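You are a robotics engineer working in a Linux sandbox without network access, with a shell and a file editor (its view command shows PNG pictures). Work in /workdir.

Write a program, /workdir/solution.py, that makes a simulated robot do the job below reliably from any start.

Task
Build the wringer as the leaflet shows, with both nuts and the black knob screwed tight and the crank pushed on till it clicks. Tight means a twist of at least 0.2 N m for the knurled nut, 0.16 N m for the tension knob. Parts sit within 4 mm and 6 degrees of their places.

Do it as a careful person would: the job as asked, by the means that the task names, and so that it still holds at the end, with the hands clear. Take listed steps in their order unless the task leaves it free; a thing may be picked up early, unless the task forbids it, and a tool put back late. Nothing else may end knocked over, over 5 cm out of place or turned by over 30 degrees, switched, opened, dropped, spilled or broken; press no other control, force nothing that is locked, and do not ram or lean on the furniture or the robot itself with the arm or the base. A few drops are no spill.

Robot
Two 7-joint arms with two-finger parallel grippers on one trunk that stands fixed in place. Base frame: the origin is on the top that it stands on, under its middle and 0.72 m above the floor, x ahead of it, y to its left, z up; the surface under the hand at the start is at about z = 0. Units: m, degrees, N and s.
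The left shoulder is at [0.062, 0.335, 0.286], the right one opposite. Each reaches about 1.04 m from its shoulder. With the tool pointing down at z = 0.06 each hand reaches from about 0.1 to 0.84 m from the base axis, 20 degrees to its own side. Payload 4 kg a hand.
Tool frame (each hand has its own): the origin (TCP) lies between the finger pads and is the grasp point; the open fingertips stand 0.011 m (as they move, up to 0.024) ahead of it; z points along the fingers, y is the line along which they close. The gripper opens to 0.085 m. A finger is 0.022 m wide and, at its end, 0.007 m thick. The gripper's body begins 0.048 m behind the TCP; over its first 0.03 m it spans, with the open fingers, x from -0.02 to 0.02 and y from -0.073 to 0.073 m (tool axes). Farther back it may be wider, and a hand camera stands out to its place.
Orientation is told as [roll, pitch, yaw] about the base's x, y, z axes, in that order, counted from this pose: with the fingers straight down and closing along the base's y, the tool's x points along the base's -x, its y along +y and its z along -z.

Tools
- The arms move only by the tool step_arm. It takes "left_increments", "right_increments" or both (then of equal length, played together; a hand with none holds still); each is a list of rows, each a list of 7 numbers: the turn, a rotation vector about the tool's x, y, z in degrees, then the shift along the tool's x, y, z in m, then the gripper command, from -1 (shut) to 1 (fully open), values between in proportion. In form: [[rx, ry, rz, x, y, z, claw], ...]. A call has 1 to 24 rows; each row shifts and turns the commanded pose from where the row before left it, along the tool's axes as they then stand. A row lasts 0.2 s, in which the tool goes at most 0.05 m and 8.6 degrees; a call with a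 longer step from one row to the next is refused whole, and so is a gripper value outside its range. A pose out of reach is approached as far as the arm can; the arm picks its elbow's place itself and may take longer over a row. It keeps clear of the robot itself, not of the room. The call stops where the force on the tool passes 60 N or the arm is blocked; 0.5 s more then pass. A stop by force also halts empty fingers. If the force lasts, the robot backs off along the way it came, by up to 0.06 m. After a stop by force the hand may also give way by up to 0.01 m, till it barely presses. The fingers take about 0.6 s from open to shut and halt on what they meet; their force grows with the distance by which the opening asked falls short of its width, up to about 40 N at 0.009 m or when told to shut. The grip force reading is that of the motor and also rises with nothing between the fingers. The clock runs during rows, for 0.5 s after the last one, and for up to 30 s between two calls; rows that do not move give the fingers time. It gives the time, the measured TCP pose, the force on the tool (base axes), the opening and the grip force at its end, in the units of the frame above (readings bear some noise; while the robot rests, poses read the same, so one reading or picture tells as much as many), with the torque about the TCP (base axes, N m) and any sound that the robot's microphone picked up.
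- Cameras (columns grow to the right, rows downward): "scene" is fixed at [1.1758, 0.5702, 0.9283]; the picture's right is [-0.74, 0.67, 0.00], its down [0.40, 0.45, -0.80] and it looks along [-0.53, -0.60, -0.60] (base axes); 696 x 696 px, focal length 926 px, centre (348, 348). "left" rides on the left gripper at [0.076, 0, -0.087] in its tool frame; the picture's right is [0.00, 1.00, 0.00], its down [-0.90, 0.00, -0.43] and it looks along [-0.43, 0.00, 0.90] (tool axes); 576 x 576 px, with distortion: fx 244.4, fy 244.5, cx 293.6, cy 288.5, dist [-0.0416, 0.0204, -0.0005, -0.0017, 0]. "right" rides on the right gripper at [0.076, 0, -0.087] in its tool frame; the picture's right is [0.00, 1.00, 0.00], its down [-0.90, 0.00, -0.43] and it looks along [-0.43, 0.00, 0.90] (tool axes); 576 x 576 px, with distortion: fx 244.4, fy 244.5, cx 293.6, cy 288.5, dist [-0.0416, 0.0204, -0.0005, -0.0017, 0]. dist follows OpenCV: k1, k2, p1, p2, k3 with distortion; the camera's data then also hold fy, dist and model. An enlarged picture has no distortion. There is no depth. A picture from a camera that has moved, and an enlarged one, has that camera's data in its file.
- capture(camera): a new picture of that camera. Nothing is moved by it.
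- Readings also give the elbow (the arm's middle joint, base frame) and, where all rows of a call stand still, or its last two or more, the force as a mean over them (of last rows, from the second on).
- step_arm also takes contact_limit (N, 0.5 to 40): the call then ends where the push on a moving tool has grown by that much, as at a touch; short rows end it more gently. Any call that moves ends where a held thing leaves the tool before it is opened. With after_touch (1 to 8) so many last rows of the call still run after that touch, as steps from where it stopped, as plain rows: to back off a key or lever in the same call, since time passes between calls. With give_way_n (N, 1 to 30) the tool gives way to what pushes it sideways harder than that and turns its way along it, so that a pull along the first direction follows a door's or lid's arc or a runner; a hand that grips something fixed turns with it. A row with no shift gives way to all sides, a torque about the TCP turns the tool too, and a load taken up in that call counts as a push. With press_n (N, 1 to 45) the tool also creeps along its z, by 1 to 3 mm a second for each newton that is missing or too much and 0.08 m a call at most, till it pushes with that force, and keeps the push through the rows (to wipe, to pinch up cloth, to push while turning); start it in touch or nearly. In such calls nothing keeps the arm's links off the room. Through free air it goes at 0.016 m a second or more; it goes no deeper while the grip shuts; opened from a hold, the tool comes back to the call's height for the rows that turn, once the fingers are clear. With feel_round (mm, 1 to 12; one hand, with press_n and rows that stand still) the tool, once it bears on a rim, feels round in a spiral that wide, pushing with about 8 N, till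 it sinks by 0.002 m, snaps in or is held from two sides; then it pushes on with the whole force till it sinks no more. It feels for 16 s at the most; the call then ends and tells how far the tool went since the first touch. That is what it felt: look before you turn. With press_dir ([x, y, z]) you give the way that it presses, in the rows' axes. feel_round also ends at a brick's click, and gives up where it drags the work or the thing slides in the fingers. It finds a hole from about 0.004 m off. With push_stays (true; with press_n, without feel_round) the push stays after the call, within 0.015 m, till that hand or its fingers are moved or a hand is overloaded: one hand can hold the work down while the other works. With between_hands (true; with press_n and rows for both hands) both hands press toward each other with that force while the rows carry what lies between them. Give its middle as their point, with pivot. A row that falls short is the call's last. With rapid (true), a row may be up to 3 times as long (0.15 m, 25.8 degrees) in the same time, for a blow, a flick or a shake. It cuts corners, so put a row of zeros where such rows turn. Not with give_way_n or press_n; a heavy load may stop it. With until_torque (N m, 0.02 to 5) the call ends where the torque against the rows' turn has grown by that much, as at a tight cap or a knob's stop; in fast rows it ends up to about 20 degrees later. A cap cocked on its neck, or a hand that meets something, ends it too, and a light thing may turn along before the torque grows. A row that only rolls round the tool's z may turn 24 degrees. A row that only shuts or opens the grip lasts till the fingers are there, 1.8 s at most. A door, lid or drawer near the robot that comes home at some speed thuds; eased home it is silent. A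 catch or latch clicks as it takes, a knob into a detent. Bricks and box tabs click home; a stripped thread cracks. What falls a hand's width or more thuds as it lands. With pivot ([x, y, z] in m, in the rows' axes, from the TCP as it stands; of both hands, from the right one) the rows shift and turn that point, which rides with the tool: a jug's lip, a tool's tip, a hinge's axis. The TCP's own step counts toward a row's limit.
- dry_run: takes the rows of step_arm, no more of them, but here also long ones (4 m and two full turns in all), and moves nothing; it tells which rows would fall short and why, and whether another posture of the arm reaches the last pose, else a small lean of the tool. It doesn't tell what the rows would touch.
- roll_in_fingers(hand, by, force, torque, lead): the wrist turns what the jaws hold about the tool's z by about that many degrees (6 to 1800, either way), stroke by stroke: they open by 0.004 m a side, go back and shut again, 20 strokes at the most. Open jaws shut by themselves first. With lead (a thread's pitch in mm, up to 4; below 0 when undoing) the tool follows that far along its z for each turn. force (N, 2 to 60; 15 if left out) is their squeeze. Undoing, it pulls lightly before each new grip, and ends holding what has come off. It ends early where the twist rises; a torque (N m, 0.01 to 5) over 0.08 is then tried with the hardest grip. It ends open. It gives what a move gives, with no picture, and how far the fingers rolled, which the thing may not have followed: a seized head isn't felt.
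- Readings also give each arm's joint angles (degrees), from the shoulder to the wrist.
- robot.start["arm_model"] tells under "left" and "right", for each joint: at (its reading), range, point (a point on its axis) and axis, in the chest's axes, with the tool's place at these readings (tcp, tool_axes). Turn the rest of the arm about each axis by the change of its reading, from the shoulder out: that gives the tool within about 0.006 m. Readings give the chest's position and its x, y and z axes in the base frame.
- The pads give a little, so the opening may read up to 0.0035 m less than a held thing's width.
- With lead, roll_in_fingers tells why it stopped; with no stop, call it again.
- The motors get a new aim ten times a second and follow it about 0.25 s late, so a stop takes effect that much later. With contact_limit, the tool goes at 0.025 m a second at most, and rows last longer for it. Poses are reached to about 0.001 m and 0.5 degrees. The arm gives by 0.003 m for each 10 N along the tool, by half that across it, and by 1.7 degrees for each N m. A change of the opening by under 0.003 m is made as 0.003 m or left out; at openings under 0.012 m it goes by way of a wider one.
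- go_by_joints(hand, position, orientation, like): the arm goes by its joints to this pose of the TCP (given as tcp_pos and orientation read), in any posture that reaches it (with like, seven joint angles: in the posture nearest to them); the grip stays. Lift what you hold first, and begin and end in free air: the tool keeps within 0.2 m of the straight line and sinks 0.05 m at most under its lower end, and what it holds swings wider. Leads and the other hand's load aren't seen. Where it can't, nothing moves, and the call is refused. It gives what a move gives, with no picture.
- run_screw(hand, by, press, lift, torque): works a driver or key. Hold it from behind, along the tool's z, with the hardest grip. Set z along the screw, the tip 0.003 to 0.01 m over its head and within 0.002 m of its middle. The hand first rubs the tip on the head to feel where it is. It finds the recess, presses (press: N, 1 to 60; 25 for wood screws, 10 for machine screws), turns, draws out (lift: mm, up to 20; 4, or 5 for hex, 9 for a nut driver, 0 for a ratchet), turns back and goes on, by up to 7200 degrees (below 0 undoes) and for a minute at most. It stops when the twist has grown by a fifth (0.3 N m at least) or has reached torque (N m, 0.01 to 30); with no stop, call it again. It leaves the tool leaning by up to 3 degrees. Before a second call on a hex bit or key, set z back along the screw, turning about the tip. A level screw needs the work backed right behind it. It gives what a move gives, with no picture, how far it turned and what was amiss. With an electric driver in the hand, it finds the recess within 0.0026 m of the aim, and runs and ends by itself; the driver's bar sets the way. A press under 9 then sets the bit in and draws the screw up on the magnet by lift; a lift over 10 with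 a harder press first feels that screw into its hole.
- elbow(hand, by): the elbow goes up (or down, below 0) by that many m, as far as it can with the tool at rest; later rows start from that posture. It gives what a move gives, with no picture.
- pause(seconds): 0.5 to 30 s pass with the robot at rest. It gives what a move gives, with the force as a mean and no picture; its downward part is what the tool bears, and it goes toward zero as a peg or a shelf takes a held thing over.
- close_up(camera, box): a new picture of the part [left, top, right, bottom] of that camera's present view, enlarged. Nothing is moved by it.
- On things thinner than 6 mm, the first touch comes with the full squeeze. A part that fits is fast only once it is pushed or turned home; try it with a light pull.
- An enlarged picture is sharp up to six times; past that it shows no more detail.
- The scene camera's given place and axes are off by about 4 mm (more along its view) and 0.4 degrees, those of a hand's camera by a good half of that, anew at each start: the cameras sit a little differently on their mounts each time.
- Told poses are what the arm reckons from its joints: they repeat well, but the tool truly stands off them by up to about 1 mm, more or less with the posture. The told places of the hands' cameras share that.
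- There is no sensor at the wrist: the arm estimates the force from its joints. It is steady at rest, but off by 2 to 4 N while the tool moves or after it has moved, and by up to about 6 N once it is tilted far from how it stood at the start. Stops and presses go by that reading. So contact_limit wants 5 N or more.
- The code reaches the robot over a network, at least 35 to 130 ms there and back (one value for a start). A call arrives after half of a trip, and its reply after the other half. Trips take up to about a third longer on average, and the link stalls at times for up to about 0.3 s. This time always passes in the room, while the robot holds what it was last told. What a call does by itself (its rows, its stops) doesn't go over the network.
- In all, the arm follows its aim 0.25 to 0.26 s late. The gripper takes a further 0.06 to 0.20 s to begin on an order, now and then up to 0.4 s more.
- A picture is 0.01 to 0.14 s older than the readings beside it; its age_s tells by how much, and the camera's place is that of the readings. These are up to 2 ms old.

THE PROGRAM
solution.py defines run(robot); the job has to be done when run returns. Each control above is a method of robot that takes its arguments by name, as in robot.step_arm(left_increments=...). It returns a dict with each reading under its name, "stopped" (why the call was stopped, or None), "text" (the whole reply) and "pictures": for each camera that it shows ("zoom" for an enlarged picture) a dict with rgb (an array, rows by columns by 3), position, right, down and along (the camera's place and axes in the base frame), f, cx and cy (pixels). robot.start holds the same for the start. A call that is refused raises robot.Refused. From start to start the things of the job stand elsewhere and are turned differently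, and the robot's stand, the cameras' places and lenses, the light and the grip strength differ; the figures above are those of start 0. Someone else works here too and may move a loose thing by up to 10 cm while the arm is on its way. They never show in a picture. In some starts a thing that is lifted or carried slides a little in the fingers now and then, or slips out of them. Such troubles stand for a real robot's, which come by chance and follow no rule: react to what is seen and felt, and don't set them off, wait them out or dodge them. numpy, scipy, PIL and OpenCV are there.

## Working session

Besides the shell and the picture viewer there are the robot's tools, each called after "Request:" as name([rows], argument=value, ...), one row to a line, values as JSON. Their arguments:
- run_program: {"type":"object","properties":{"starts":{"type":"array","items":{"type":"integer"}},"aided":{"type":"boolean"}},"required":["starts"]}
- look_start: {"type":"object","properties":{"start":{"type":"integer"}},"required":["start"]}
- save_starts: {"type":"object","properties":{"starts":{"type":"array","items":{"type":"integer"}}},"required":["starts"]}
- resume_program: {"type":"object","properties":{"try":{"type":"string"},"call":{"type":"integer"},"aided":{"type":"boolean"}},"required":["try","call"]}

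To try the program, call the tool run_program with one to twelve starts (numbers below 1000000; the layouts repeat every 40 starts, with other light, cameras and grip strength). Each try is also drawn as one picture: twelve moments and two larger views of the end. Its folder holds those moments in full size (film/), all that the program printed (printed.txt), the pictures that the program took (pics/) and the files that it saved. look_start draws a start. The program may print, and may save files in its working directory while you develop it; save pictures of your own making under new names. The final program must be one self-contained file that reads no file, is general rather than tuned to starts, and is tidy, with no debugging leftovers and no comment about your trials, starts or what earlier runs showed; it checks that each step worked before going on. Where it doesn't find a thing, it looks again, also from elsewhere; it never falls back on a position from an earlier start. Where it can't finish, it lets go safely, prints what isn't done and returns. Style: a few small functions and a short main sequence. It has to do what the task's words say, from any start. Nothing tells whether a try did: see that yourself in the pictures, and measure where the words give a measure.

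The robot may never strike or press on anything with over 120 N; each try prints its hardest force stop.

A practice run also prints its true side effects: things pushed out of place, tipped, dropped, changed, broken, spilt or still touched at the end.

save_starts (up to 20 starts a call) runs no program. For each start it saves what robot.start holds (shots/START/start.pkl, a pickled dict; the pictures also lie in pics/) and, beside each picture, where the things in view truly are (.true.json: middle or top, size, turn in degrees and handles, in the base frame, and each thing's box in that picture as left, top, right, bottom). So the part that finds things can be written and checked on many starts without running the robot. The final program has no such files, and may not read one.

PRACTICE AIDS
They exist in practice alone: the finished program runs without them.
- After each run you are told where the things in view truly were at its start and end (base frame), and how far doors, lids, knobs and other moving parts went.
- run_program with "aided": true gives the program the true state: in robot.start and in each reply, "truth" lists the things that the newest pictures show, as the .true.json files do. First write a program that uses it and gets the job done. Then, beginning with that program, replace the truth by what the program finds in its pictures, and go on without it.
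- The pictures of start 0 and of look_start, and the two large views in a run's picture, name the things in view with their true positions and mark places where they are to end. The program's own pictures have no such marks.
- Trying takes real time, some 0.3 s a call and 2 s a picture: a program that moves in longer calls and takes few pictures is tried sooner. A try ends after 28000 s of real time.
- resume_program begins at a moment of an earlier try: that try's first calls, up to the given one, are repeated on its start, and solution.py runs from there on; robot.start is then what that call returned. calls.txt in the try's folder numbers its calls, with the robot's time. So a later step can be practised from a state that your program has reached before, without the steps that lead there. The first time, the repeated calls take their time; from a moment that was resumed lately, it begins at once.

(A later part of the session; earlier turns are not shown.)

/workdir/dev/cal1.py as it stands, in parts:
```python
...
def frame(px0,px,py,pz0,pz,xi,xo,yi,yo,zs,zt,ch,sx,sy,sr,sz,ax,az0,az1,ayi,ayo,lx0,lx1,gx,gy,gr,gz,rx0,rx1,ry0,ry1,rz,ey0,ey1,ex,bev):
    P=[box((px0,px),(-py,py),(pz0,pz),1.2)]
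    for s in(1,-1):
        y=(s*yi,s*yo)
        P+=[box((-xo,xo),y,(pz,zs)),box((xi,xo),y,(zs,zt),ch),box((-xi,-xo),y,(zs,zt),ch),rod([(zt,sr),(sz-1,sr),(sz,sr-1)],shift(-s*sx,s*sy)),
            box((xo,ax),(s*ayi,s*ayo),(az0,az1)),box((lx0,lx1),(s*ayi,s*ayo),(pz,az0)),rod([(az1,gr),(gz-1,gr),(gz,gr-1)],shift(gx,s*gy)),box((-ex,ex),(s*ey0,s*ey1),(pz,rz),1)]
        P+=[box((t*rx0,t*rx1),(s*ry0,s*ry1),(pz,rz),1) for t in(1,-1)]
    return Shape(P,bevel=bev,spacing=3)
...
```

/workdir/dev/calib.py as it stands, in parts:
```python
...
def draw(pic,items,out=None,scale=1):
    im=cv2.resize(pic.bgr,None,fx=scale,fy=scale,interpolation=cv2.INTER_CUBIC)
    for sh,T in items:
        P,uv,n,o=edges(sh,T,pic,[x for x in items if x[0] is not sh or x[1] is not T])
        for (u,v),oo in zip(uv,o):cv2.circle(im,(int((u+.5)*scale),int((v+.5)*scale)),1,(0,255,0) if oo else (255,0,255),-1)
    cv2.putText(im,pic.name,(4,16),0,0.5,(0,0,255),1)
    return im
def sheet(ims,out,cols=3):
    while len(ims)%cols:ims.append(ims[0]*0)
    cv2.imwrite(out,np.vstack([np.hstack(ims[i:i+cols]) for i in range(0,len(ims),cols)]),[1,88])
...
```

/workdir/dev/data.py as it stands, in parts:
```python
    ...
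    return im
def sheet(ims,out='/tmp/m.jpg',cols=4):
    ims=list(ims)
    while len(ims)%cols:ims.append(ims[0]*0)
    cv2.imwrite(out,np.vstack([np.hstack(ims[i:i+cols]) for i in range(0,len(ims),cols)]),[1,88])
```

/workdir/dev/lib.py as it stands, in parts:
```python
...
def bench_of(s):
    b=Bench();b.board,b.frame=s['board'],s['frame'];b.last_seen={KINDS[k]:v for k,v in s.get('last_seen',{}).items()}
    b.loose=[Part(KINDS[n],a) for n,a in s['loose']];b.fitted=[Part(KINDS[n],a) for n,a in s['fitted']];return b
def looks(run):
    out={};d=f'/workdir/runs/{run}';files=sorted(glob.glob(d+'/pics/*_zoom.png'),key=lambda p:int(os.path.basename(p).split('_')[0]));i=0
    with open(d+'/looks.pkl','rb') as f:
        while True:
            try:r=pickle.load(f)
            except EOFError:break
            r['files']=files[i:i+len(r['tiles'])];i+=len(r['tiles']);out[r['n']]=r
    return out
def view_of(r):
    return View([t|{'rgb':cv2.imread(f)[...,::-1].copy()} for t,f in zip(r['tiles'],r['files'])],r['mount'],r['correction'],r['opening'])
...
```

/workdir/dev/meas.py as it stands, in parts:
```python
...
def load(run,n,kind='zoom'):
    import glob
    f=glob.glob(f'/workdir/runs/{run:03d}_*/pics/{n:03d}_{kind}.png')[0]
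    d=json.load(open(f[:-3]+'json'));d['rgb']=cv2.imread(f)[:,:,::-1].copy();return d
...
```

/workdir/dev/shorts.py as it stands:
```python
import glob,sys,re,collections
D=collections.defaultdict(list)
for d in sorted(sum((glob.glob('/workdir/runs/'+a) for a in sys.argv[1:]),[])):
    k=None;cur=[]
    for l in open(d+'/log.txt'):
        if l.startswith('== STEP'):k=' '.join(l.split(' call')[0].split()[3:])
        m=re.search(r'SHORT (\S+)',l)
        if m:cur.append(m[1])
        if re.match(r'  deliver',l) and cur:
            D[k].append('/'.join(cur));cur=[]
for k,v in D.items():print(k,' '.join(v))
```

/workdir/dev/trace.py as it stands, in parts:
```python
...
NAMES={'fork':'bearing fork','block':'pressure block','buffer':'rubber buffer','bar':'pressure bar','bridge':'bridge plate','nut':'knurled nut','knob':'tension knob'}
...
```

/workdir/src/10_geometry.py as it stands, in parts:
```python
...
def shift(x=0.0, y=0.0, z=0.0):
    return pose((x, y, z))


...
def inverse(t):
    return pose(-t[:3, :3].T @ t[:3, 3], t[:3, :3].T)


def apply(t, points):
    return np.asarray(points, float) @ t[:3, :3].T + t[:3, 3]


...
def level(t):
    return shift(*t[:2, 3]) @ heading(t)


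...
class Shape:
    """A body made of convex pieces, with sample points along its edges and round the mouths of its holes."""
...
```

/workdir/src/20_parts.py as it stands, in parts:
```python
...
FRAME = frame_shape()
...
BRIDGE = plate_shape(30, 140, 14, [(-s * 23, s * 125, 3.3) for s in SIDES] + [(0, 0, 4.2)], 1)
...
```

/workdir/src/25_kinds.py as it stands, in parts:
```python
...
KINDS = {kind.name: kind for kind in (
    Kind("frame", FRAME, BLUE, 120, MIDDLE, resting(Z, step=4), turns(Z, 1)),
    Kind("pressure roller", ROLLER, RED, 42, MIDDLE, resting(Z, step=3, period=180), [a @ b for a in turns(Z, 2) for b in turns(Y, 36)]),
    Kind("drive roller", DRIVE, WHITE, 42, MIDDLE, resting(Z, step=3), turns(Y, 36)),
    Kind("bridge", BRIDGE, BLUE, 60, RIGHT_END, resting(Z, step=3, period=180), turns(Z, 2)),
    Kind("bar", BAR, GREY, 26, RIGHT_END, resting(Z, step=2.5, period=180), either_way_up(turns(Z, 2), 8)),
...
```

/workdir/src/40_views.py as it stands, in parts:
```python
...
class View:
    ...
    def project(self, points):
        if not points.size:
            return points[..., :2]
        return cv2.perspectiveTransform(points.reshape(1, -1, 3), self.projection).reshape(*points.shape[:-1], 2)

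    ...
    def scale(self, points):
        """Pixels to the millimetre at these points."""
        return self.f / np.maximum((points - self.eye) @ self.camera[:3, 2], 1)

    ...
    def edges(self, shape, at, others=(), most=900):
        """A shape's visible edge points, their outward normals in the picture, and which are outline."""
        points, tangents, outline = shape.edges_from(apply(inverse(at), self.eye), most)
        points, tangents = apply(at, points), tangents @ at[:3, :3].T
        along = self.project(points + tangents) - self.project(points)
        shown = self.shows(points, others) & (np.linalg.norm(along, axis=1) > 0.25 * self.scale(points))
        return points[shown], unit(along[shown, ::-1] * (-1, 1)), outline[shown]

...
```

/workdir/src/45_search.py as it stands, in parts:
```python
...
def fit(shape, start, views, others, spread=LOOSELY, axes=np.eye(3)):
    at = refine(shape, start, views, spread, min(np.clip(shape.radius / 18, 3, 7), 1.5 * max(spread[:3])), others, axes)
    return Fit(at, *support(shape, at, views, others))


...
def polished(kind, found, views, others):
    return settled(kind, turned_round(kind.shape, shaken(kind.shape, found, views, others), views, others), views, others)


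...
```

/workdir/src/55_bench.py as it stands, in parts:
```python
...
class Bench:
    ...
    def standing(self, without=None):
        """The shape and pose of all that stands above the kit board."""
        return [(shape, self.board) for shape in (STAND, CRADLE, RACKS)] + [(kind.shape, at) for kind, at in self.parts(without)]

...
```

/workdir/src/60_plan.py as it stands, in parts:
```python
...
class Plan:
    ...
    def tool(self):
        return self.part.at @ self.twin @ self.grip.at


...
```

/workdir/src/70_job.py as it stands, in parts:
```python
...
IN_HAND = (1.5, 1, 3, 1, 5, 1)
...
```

```bash
cd /workdir && cat dev/t_sight.py; cat > dev/t_cap.py <<'EOF'
exec(open('/workdir/dev/lib.py').read())
import collections
CAPPED=Shape(FRAME.pieces+[p+(0,0,199) for p in BRIDGE.pieces],[(shift(z=213),4.2)],bevel=float(os.environ.get('BEV',0.7)),spacing=3)
S=collections.defaultdict(list)
for d in sorted(sum((glob.glob('/workdir/runs/'+a) for a in sys.argv[1:]),[])):
    run=os.path.basename(d);L=looks(run);true=None
    for n,r in L.items():
        for t in r['truth']:
            if t['name']=='wringer frame':true=t
        if r['tag']!='sight' or not any(k=='bridge' for k,_ in r['state']['fitted']):continue
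        b=bench_of(r['state']);v=view_of(r);k=KINDS[r['load'][0]]
        if np.linalg.norm((v.tool-b.frame)[:2,3])>200:continue
        held=fit(k.shape,v.tool@r['load'][1],[v],[],IN_HAND,v.tool[:3,:3]);oth=[(k.shape,held.at)]
        tr=min((t for t in r['truth'] if t['name']==NAMES.get(k.name,k.name)),key=lambda t:np.linalg.norm(np.array(t['centre'])*1000-held.at[:3,3]),default=None)
        if tr is None or true is None:continue
        herr=apply(held.at,k.shape.middle)-np.array(tr['centre'])*1000
        out=[]
        for sh in (FRAME,CAPPED):
            o=oth+[x for x in b.standing() if x[0] is not FRAME and (sh is FRAME or x[0] is not BRIDGE)]
            f=fit(sh,level(b.frame),[v],o,(2,2,0.8,0.05,0.05,0.5))
            y=apply(inverse(b.frame),apply(held.at,k.shape.middle))[1]
            ferr=apply(f.at,(12.5,y,0))-np.array(true['centre'])*1000-(0,y,0)
            out+=[f.share,f.amount,*(herr-ferr)[:2]]
        S[k.name].append(out)
        if max(abs(out[6]),abs(out[7]))>2.5 or out[4]<0.5:print(run,n,k.name,np.round(out,2).tolist())
np.set_printoptions(precision=2)
for k,a in S.items():
    a=np.array(a);print(k,len(a),'med',np.median(a,0),'\n    std',a.std(0),'\n    min',a.min(0))
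EOF
python3 dev/t_cap.py '020_*' '021_*'
```

```text
exec(open('/workdir/dev/lib.py').read())
def one(d):
    run=os.path.basename(d);L=looks(run);out=[]
    for n,r in L.items():
        if r['tag']!='sight' or L[n-1]['tag']=='sight':continue
        v=view_of(r);k=KINDS[r['load'][0]];sh=k.shape;axes=v.tool[:3,:3];at=v.tool@r['load'][1]
        tr=[x for x in r['truth'] if x['name']==NAMES.get(k.name,k.name)]
        if not tr:continue
        c=min((np.array(x['centre'])*1000 for x in tr),key=lambda c:np.linalg.norm(c-apply(at,sh.middle)))
        f=fit(sh,at,[v],[],IN_HAND,axes);g=shaken(sh,f,[v],[],(8,1,8,1,12,1),axes)
        e=lambda a:(apply(a,sh.middle)-c)@axes
        out.append((run,n,k.name,e(at),f,e(f.at),g,e(g.at),untwist(inverse(pose(axes=axes))@f.at@inverse(at)@pose(axes=axes))[4],untwist(inverse(pose(axes=axes))@g.at@inverse(at)@pose(axes=axes))[4]))
    return [(a,b,c,d,(f.share,f.amount,f.merit),ef,(g.share,g.amount,g.merit),eg,r1,r2) for a,b,c,d,f,ef,g,eg,r1,r2 in out]
import multiprocessing as mp
R=sum(mp.Pool(2).map(one,sorted(sum((glob.glob('/workdir/runs/'+a) for a in sys.argv[1:]),[])),1),[])
pickle.dump(R,open('/tmp/sights.pkl','wb'))
for run,n,k,e0,f,ef,g,eg,r1,r2 in sorted(R,key=lambda r:r[2]):
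    if f!=g:print(f'{run[2:]:>10} #{n:<3} {k[:8]:8} prior{e0[[0,2]]} fit {f[0]:.2f}/{f[1]:.0f} {ef[[0,2]]} {r1:.0f}  shaken {g[0]:.2f}/{g[1]:.0f} {eg[[0,2]]} {r2:.0f} gain {g[2]-f[2]:.2f} x{g[0]*g[1]/f[0]/f[1]:.2f}')
```

```bash
cd /workdir && sed -i "s/if tr is None or true is None:continue/if tr is None:continue/; s/run=os.path.basename(d);L=looks(run);true=None/run=os.path.basename(d);L=looks(run);true=None;s0=[t for t in L[1]['truth']+L[2]['truth']+L[3]['truth'] if t['name']=='drive roller'][0];true={'centre':np.round((np.array(s0['centre'])-(0.141,0.009,0))*100)\/100+(0.0125,0,0)}/; /for t in r\['truth'\]:$/d; /if t\['name'\]=='wringer frame':true=t/d" dev/t_cap.py && python3 dev/t_cap.py '020_*' '021_*'
```

```text
020_start0 96 crank [0.57, 17.88, -0.4, 4.81, 0.58, 14.18, -0.4, 4.79]
020_start0 99 crank [0.52, 15.6, -0.42, 0.56, 0.49, 12.51, -0.39, 0.44]
020_start1 79 feed board [0.43, 12.7, 7.39, -6.08, 0.53, 15.44, 7.54, -5.94]
020_start2 66 knob [0.59, 20.42, -1.14, 2.5, 0.74, 26.25, -1.56, 3.8]
020_start25 87 knob [0.64, 23.0, 4.21, -1.53, 0.64, 21.54, 4.08, -1.47]
020_start25 88 knob [0.55, 10.08, 4.06, -2.64, 0.78, 15.35, 3.02, -2.41]
021_start11 60 nut [0.5, 8.93, -0.67, -0.58, 0.48, 12.65, -2.06, -0.65]
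021_start11 68 knob [0.67, 15.18, -2.86, -2.45, 0.66, 25.53, -2.67, -2.51]
021_start14 73 feed board [0.5, 13.36, 1.33, 0.0, 0.49, 15.6, 1.39, -0.07]
021_start16 58 nut [0.47, 19.71, 1.5, -0.5, 0.49, 18.98, 1.27, -0.45]
021_start16 72 knob [0.77, 10.24, 4.78, -3.53, 0.68, 22.27, 3.84, -2.39]
021_start16 79 feed board [0.45, 13.93, 1.11, -0.15, 0.44, 16.94, 1.14, -0.11]
021_start25 70 nut [0.57, 21.65, 0.7, -0.78, 0.49, 20.33, -0.4, -0.72]
021_start25 91 feed board [0.45, 13.67, 1.11, -0.04, 0.42, 16.11, 1.1, 0.03]
021_start6 59 nut [0.7, 5.29, -5.33, -0.16, 0.67, 8.41, -3.56, -1.16]
021_start6 81 feed board [0.52, 12.61, 2.46, 0.51, 0.49, 15.63, 2.71, 0.58]
021_start8 78 knob [0.42, 7.67, -8.83, 1.67, 0.39, 18.4, -6.93, 1.4]
nut 43 med [ 0.55 18.66 -0.22 -0.22  0.61 17.59 -0.36 -0.17] 
    std [0.11 5.56 1.12 0.58 0.07 4.46 0.91 0.6 ] 
    min [ 0.32  5.29 -5.33 -2.12  0.48  8.41 -3.56 -1.25]
knob 22 med [ 0.62 14.47 -0.48 -0.32  0.69 20.64 -0.8  -0.22] 
    std [0.14 7.9  2.77 1.43 0.08 4.48 2.27 1.42] 
    min [ 0.2   1.25 -8.83 -3.53  0.39 11.35 -6.93 -2.51]
feed board 18 med [ 0.48 13.66  0.1  -0.13  0.55 15.87  0.76 -0.09] 
    std [0.04 0.71 1.88 1.56 0.05 0.7  1.88 1.5 ] 
    min [ 0.42 12.29 -1.57 -6.08  0.42 15.02 -1.51 -5.94]
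crank 12 med [ 0.61 18.61 -0.24  0.46  0.6  14.89 -0.16  0.38] 
    std [0.04 1.73 0.57 1.32 0.04 2.29 0.52 1.32] 
    min [ 0.52 13.77 -1.16 -0.39  0.49 10.96 -0.98 -0.36]
```

```bash
cd /workdir && sed -n '/def draw/,$p' dev/data.py; cat > dev/t_show.py <<'EOF'
exec(open('/workdir/dev/lib.py').read())
ims=[]
for a in sys.argv[1:]:
    run,n=a.split(':');L=looks(run);n=int(n);r=L[n];v=view_of(r);nx=L[n+1];b=bench_of(nx['state'] if nx['state']['frame'] is not None else r['state'])
    things=[(FRAME,b.frame)]+[(p.kind.shape,b.frame@p.at) for p in b.fitted if p.kind.name=='bridge']
    if r['load']:
        k=KINDS[r['load'][0]];things.append((k.shape,fit(k.shape,v.tool@r['load'][1],[v],[],IN_HAND,v.tool[:3,:3]).at))
    im=np.ascontiguousarray(np.uint8(np.clip(v.rgb,0,1)*255))
    for i,(sh,at) in enumerate(things):
        pts,_,_=v.edges(sh,at,[t for j,t in enumerate(things) if j!=i])
        for p in v.project(pts):cv2.circle(im,(int(round(p[0])),int(round(p[1]))),1,[(0,255,0),(255,0,255),(255,0,0)][i],-1)
    ims.append(cv2.putText(cv2.resize(im,(600,600),interpolation=cv2.INTER_AREA),a,(5,15),0,0.5,(255,255,0)))
while len(ims)%3:ims.append(ims[0]*0)
cv2.imwrite('/tmp/m.jpg',np.vstack([np.hstack(ims[i:i+3]) for i in range(0,len(ims),3)])[...,::-1])
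EOF
python3 dev/t_show.py 021_start6:59 021_start16:72 021_start8:74 021_start8:78 020_start2:66 021_start11:68
```

```text
def draw(view,items,label='',crop=None,size=None):
    im=(view.rgb[...,::-1]*255).clip(0,255).astype(np.uint8).copy();k=1;o=np.zeros(2)
    if crop is not None:
        c=view.project(crop[0]);h=int(crop[1]*view.scale(crop[0]));o=np.round(c-h);k=size/(2*h)
        im=cv2.warpAffine(im,np.array([[k,0,(0.5-o[0])*k-0.5],[0,k,(0.5-o[1])*k-0.5]]),(size,size),flags=cv2.INTER_CUBIC)
    elif size:k=size/im.shape[1];im=cv2.resize(im,(size,size),interpolation=cv2.INTER_AREA);k=np.array([k,size/view.size[1]])
    for sh,T in items:
        P,n,ol=view.edges(sh,T,[x for x in items if x[1] is not T])
        for uv,oo in zip(view.project(P),ol):
            u,v=((uv-o+.5)*k).astype(int)
            cv2.circle(im,(int(u),int(v)),1,(0,200,0) if oo else (255,0,255),-1)
    cv2.putText(im,str(label),(4,14),0,0.45,(0,0,255),1)
    return im
def sheet(ims,out='/tmp/m.jpg',cols=4):
    ims=list(ims)
    while len(ims)%cols:ims.append(ims[0]*0)
    cv2.imwrite(out,np.vstack([np.hstack(ims[i:i+cols]) for i in range(0,len(ims),cols)]),[1,88])
```

View /tmp/m.jpg

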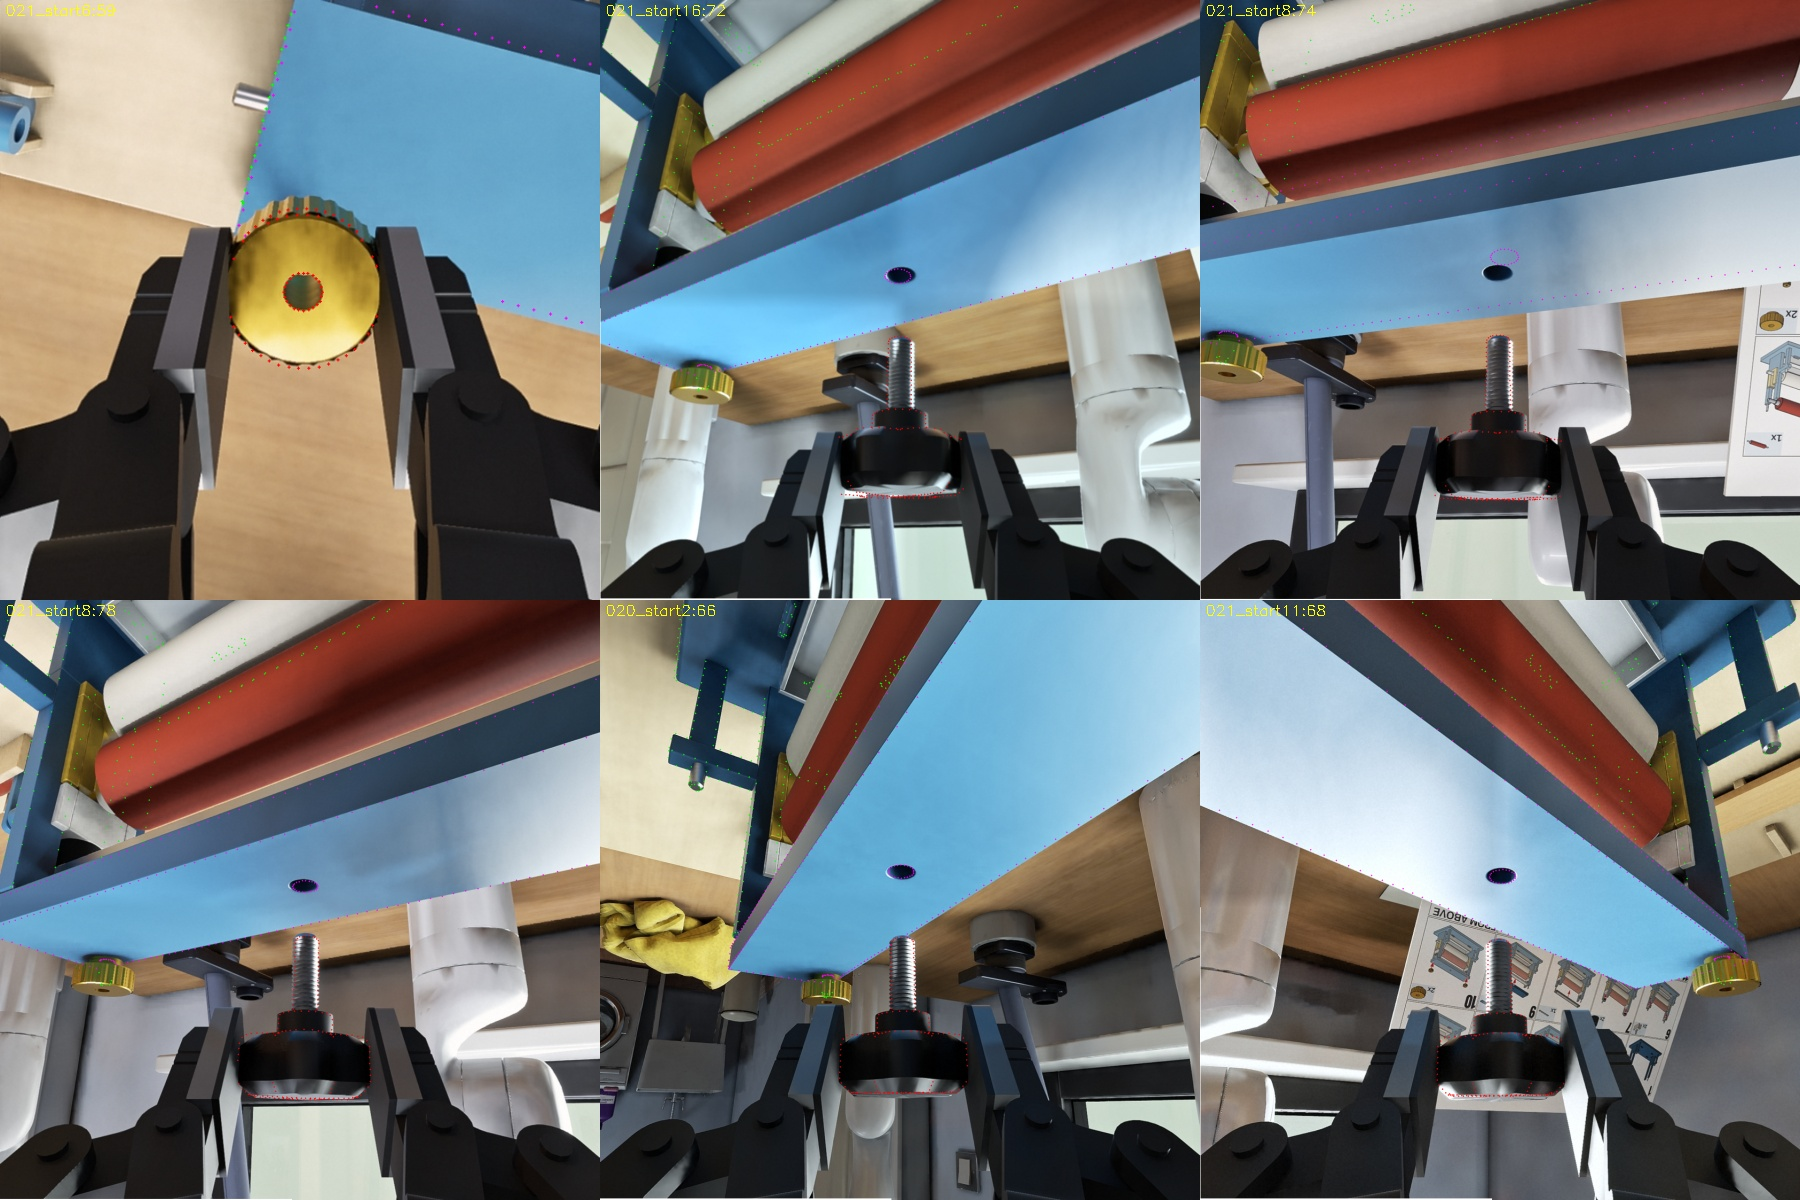

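```bash
cd /workdir && python3 dev/t_sight.py '020_*' '021_*' >/dev/null; python3 - <<'EOF'
import pickle,numpy as np,collections
np.set_printoptions(precision=1,suppress=True,linewidth=200)
R=pickle.load(open('/tmp/sights.pkl','rb'));S=collections.defaultdict(list)
for run,n,k,e0,f,ef,g,eg,r1,r2 in R:
    S[k].append(np.r_[e0,ef])
    if k=='knob':print(run,n,e0,ef,f'{f[0]:.2f}/{f[1]:.0f} {r1:.1f}')
for k,a in S.items():
    a=np.array(a);m=np.median(a,0);print(f'{k:16}',len(a),'med',m,'mad',1.48*np.median(abs(a-m),0),'p95',np.percentile(abs(a-m),95,axis=0))
EOF
python3 dev/shorts.py '021_*' | cut -c1-200 | head -40
```

```text
020_start0 84 [-0.2 -1.  -0.7] [-0.5 -0.8  1.2] 0.89/21 1.4
020_start1 72 [ 1.1 -0.7  0.7] [ 0.5 -0.9  0.5] 0.93/21 -1.7
020_start12 73 [-0.6  0.7  0.6] [-1.1  0.7  1.1] 0.64/31 0.8
020_start19 83 [-1.   0.5 -0.9] [-1.1  0.2 -0.1] 0.91/21 -1.2
020_start2 66 [-0.2  0.9  0.1] [-2.   0.9  2.5] 0.52/31 1.9
020_start25 87 [3.4 1.6 3.6] [2.1 1.5 3. ] 0.69/22 -6.0
020_start29 71 [-1.1 -0.8  1. ] [-1.9 -0.2  2.5] 0.58/33 -2.6
020_start30 67 [ 1.7 -0.3  2.2] [-0.4 -0.   2.4] 0.53/33 -5.2
020_start30 70 [ 2.3 -0.7 -1.2] [ 0.9 -0.8  0.2] 0.89/21 0.4
020_start34 72 [ 1.4 -0.7 -0.8] [ 1.4 -0.8 -1.4] 0.63/31 -0.9
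020_start4 85 [-0.2  0.   0.2] [-1.2 -0.1  0.2] 0.78/23 2.3
021_start10 70 [0.9 0.8 0.6] [-0.7  1.   1.8] 0.55/33 -3.8
021_start10 73 [0.6 0.  0.8] [-1.1  0.4  1.9] 0.52/30 1.7
021_start11 65 [-0.6 -0.3 -0.2] [-1.9 -0.4  1.6] 0.56/33 -2.4
021_start11 68 [ 0.3 -0.4 -1.8] [-1.9 -0.3  2.5] 0.57/32 3.1
021_start13 72 [ 0.3 -1.3 -0.6] [ 0.2 -1.3  0.5] 0.47/35 -3.2
021_start13 75 [1.2 1.1 0.1] [1.1 1.  1.1] 0.87/23 2.1
021_start14 68 [ 0.2 -0.2 -0.7] [-1.   0.1  0.7] 0.64/31 -1.0
021_start15 66 [-0.6 -0.8 -1.5] [-0.9 -1.   0.1] 0.60/30 1.8
021_start16 72 [ 0.1  0.2 -1.2] [ 1.5 -0.2 -3.8] 0.55/30 0.9
021_start25 84 [-1.3  0.2  0.1] [-1.7  0.1 -0. ] 0.62/31 0.9
021_start29 74 [-0.7  0.4  2.1] [-1.8  0.5  2.6] 0.53/33 -2.2
021_start29 77 [-0.7  0.2 -1. ] [-1.5  0.2  0.2] 0.72/30 1.0
021_start6 67 [-0.4  0.4  0.7] [-2.   0.7  3.2] 0.66/31 -3.7
021_start6 74 [-1.6  0.2  0.2] [-1.4  0.   0.2] 0.57/34 1.4
021_start8 71 [-1.2  0.1  1.3] [-1.9  0.5  2.5] 0.55/33 -2.7
021_start8 74 [ 0.8 -0.4 -0.7] [ 1.5 -0.5 -2.5] 0.58/30 1.6
021_start8 78 [ 0.4 -0.9 -0.4] [-1.  -0.5  1.1] 0.68/32 -0.4
drip pan         21 med [-0.6 -0.3  0.1 -0.3 -0.1  0.1] mad [0.7 0.5 1.  0.5 0.6 0.8] p95 [2.8 1.  6.4 1.1 1.1 8.6]
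fork             44 med [-0.2 -0.   0.  -0.2  0.1 -0.1] mad [1.1 0.6 1.  0.8 0.5 0.6] p95 [1.9 1.2 1.3 1.4 0.8 0.9]
drive roller     22 med [-0.1 -0.   0.1 -0.2  0.1 -0.8] mad [0.7 0.5 0.9 0.6 0.5 1.2] p95 [1.4 1.3 1.  1.3 1.1 2.6]
pressure roller  20 med [ 0.  -0.1 -0.2 -0.5  0.1 -0.5] mad [0.7 0.3 0.6 0.6 0.2 1. ] p95 [1.7 1.  1.  1.1 1.1 2.1]
block            49 med [-0.4 -0.1  0.1 -0.4 -0.1  0. ] mad [1.  0.4 0.8 0.5 0.5 0.4] p95 [2.  0.8 2.4 1.5 0.9 1.1]
buffer           47 med [-0.1 -0.1  0.2 -1.2 -0.1  1.6] mad [0.7 0.6 1.1 0.6 0.6 0.6] p95 [2.  0.9 2.3 1.1 1.  1. ]
bar              20 med [-0.9  0.   0.3 -1.  -0.  -0.9] mad [0.6 0.6 0.8 0.2 0.6 0.8] p95 [1.3 0.8 2.4 0.8 0.7 2.4]
bridge           20 med [-0.2 -0.3 -0.7  0.2 -0.2  0.1] mad [0.7 0.5 0.7 0.3 0.5 0.7] p95 [1.7 1.  3.6 1.  1.  0.8]
nut              42 med [-0.2  0.  -0.1 -0.4 -0.1  0.6] mad [0.7 0.5 0.7 0.8 0.5 1.3] p95 [2.1 0.8 1.2 2.8 0.8 2. ]
knob             28 med [-0.   0.   0.1 -1.1 -0.   1.1] mad [1.1 0.7 1.1 1.1 0.7 1.4] p95 [2.1 1.2 2.1 2.6 1.2 3.2]
feed board       18 med [-0.2  0.1 -0.  -0.2  0.2 -0.4] mad [0.8 0.7 1.1 0.7 0.8 0.5] p95 [1.5 0.9 1.5 1.4 0.8 1.6]
crank            21 med [-0.3 -0.1 -0.3  0.3 -0.1 -0.6] mad [0.7 0.6 0.9 0.5 0.4 0.5] p95 [1.5 0.9 1.7 1.5 0.7 1.2]
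drip pan 1.4 -1.1 -1.2 -0.9 2.4 -1.1 1.4 -1.0 0.0 -0.6 -0.8
fork -0.2 -0.8 -0.3 0.2 0.0 0.6 -0.0 -0.2 -0.5 0.6 -0.2 0.1 0.5 0.4 -0.8 1.0 -0.2 -0.0 -0.6 0.4
drive roller 1.1 0.3 2.5 -0.0 3.4/1.0 0.5 0.5 -0.1 1.7 2.7
pressure roller 0.1 0.7 2.6 2.2 -0.8 0.1 0.1 -0.4 1.2 -0.5
block -0.4 -1.1 -0.1 3.8/0.0 1.0 0.1 0.7 -0.6 0.7 0.3 2.2 0.5 1.1 0.5 0.5 -0.7 -1.4 0.3 -0.4 0.3 0.4 -0.3
buffer 11.9/-0.2 -1.8 -0.6 -1.9 10.4/1.5 -0.8 -1.2 -1.3 -0.7 -0.9 -0.5 14.1/0.5 -0.6 -0.7 0.4 -0.6 -1.2 -1.2 -2.8 -1.5 -2.9 7.4/1.2
bar 0.1 2.9 1.3 -0.1 2.1 1.3 0.9 2.4 1.1 1.3
bridge -0.3 0.4 0.1 0.1 0.3 0.4 1.1 0.3 0.0 0.7
nut -1.7 0.2 -0.1 0.4 1.6 0.9 -2.1 -1.2 -1.3 0.5 0.1 0.1 1.5 1.7 -1.2 -1.2 -1.8 0.2 -1.2 1.0
knob -2.4 0.6 -4.3 -0.2 -2.4 -0.5 -0.2 -1.0 1.8 1.0 -1.7 0.7 -1.2 -0.6 -1.9 -1.3 0.3
feed board 2.1 1.3 1.1 1.4 0.1 0.7 1.7 1.1 3.0 1.2
crank 0.7 0.5 -0.1 2.6 0.4 1.6 0.8 -0.6 -0.7 -0.9
```

```bash
cd /workdir && cat > dev/t_knobview.py <<'EOF'
exec(open('/workdir/dev/lib.py').read())
ims=[]
for a in sys.argv[2:]:
    run,n=a.split(':');L=looks(run);n=int(n);r=L[n];v=view_of(r);k=KINDS[sys.argv[1]]
    if r['load']:at=fit(k.shape,v.tool@r['load'][1],[v],[],IN_HAND,v.tool[:3,:3]).at
    else:
        b=bench_of(r['state']);at=min([p.at for p in b.loose if p.kind is k]+[b.frame@p.at for p in b.fitted if p.kind is k],key=lambda a:np.linalg.norm(a[:3,3]-v.tool[:3,3]));at=fit(k.shape,at,[v],[]).at
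    ims.append(draw(v,[(k.shape,at)],a,(apply(at,k.shape.middle),k.shape.radius*1.05),600))
sheet(ims,cols=3)
EOF
python3 dev/t_knobview.py knob 021_start16:72 021_start6:67 021_start13:72 021_start13:75 021_start8:81 021_start8:77
```

```text
(no output)
```

View /tmp/m.jpg

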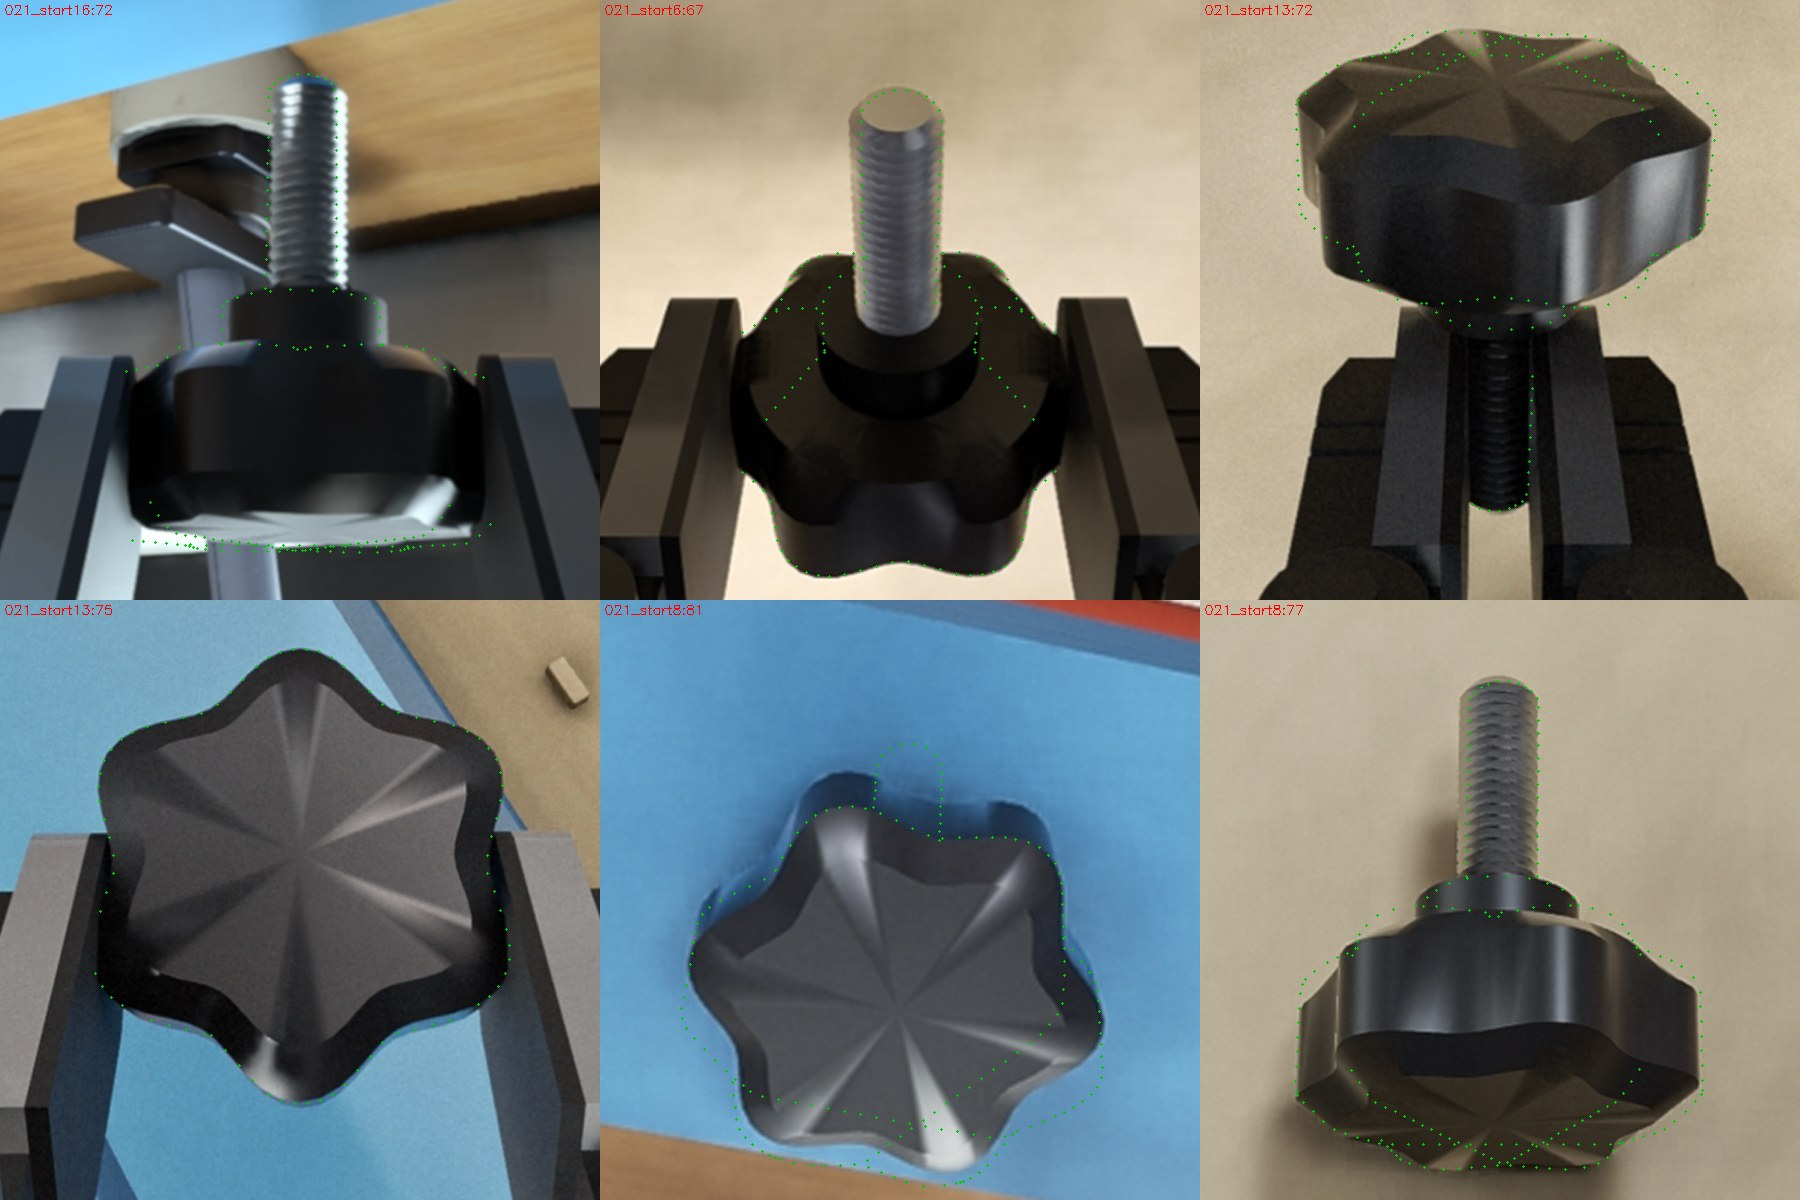

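```bash
cd /workdir && python3 - <<'EOF'
import json,glob
t=json.load(open(sorted(glob.glob('shots/0/pics/*scene*.true.json'))[0]))
t=t['things'] if isinstance(t,dict) else t
for x in t:print(x['name'],x.get('size'))
EOF
cat > dev/k_collect.py <<'EOF'
exec(open('/workdir/dev/lib.py').read())
name=sys.argv[1];k=KINDS[name];out=[]
def crop(v,c,r):
    p=v.project(c);h=int(r*v.scale(c))+12;x0,y0=np.maximum(np.int32(p)-h,0);x1,y1=np.minimum(np.int32(p)+h,v.size)
    v.lab=v.lab[y0:y1,x0:x1].copy();v.rgb=v.rgb[y0:y1,x0:x1].copy();v.size=np.array(v.lab.shape[1::-1]);v.centre=v.centre-(x0,y0)
    v.projection=np.c_[v.f*np.eye(3,2),(*v.centre,1)]@inverse(v.camera)[:3];return v
for d in sorted(sum((glob.glob('/workdir/runs/'+a) for a in sys.argv[2:]),[])):
    run=os.path.basename(d);L=looks(run)
    for n,r in L.items():
        if r['tag']=='sight' and r['load'][0]==name and L[n-1]['tag']=='inspect':
            tr=lambda r,c:min((np.array(x['centre'])*1000 for x in r['truth'] if x['name']==NAMES.get(name,name)),key=lambda t:np.linalg.norm(t-c),default=None)
            v=view_of(r);at=v.tool@r['load'][1];c=apply(at,k.shape.middle);t=tr(r,c)
            if t is not None and np.linalg.norm(t-c)<5:out.append((run,n,'held',[crop(v,c,k.shape.radius+5)],at,t,[]))
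            b=bench_of(L[n-1]['state']);vs=[view_of(L[n-2]),view_of(L[n-1])]
            p=min((p for p in b.loose if p.kind is k),key=lambda p:np.linalg.norm((p.at-vs[1].tool)[:3,3]));oth=b.standing(p)
            f=polished(k,fit(k.shape,p.at,vs,oth),vs,oth);c=apply(f.at,k.shape.middle);t=tr(L[n-1],c)
            if t is not None and np.linalg.norm(t-c)<4:out.append((run,n-1,'loose',[crop(v,c,k.shape.radius+5) for v in vs],f.at,t,[]))
pickle.dump(out,open(f'/tmp/k_{name}.pkl','wb'));print(name,len(out))
EOF
(python3 dev/k_collect.py knob '020_*' '021_*'; python3 dev/k_collect.py crank '020_*' '021_*') & (python3 dev/k_collect.py buffer '021_*'; python3 dev/k_collect.py nut '020_*' '021_*'); wait
```

```text
drip pan [0.2, 0.058, 0.024]
drive roller [0.042, 0.042, 0.3]
pressure roller [0.042, 0.042, 0.282]
bearing fork [0.022, 0.042, 0.06]
pressure block [0.022, 0.042, 0.045]
rubber buffer [0.022, 0.021, 0.016]
bearing fork [0.022, 0.042, 0.06]
pressure block [0.022, 0.042, 0.045]
rubber buffer [0.022, 0.021, 0.016]
pressure bar [0.272, 0.026, 0.008]
bridge plate [0.28, 0.06, 0.014]
feed board [0.272, 0.046, 0.008]
knurled nut [0.027, 0.027, 0.015]
knurled nut [0.027, 0.027, 0.015]
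tension knob [0.035, 0.035, 0.046]
crank [0.079, 0.021, 0.082]
buffer 44
nut 84
knob 52
crank 41
```

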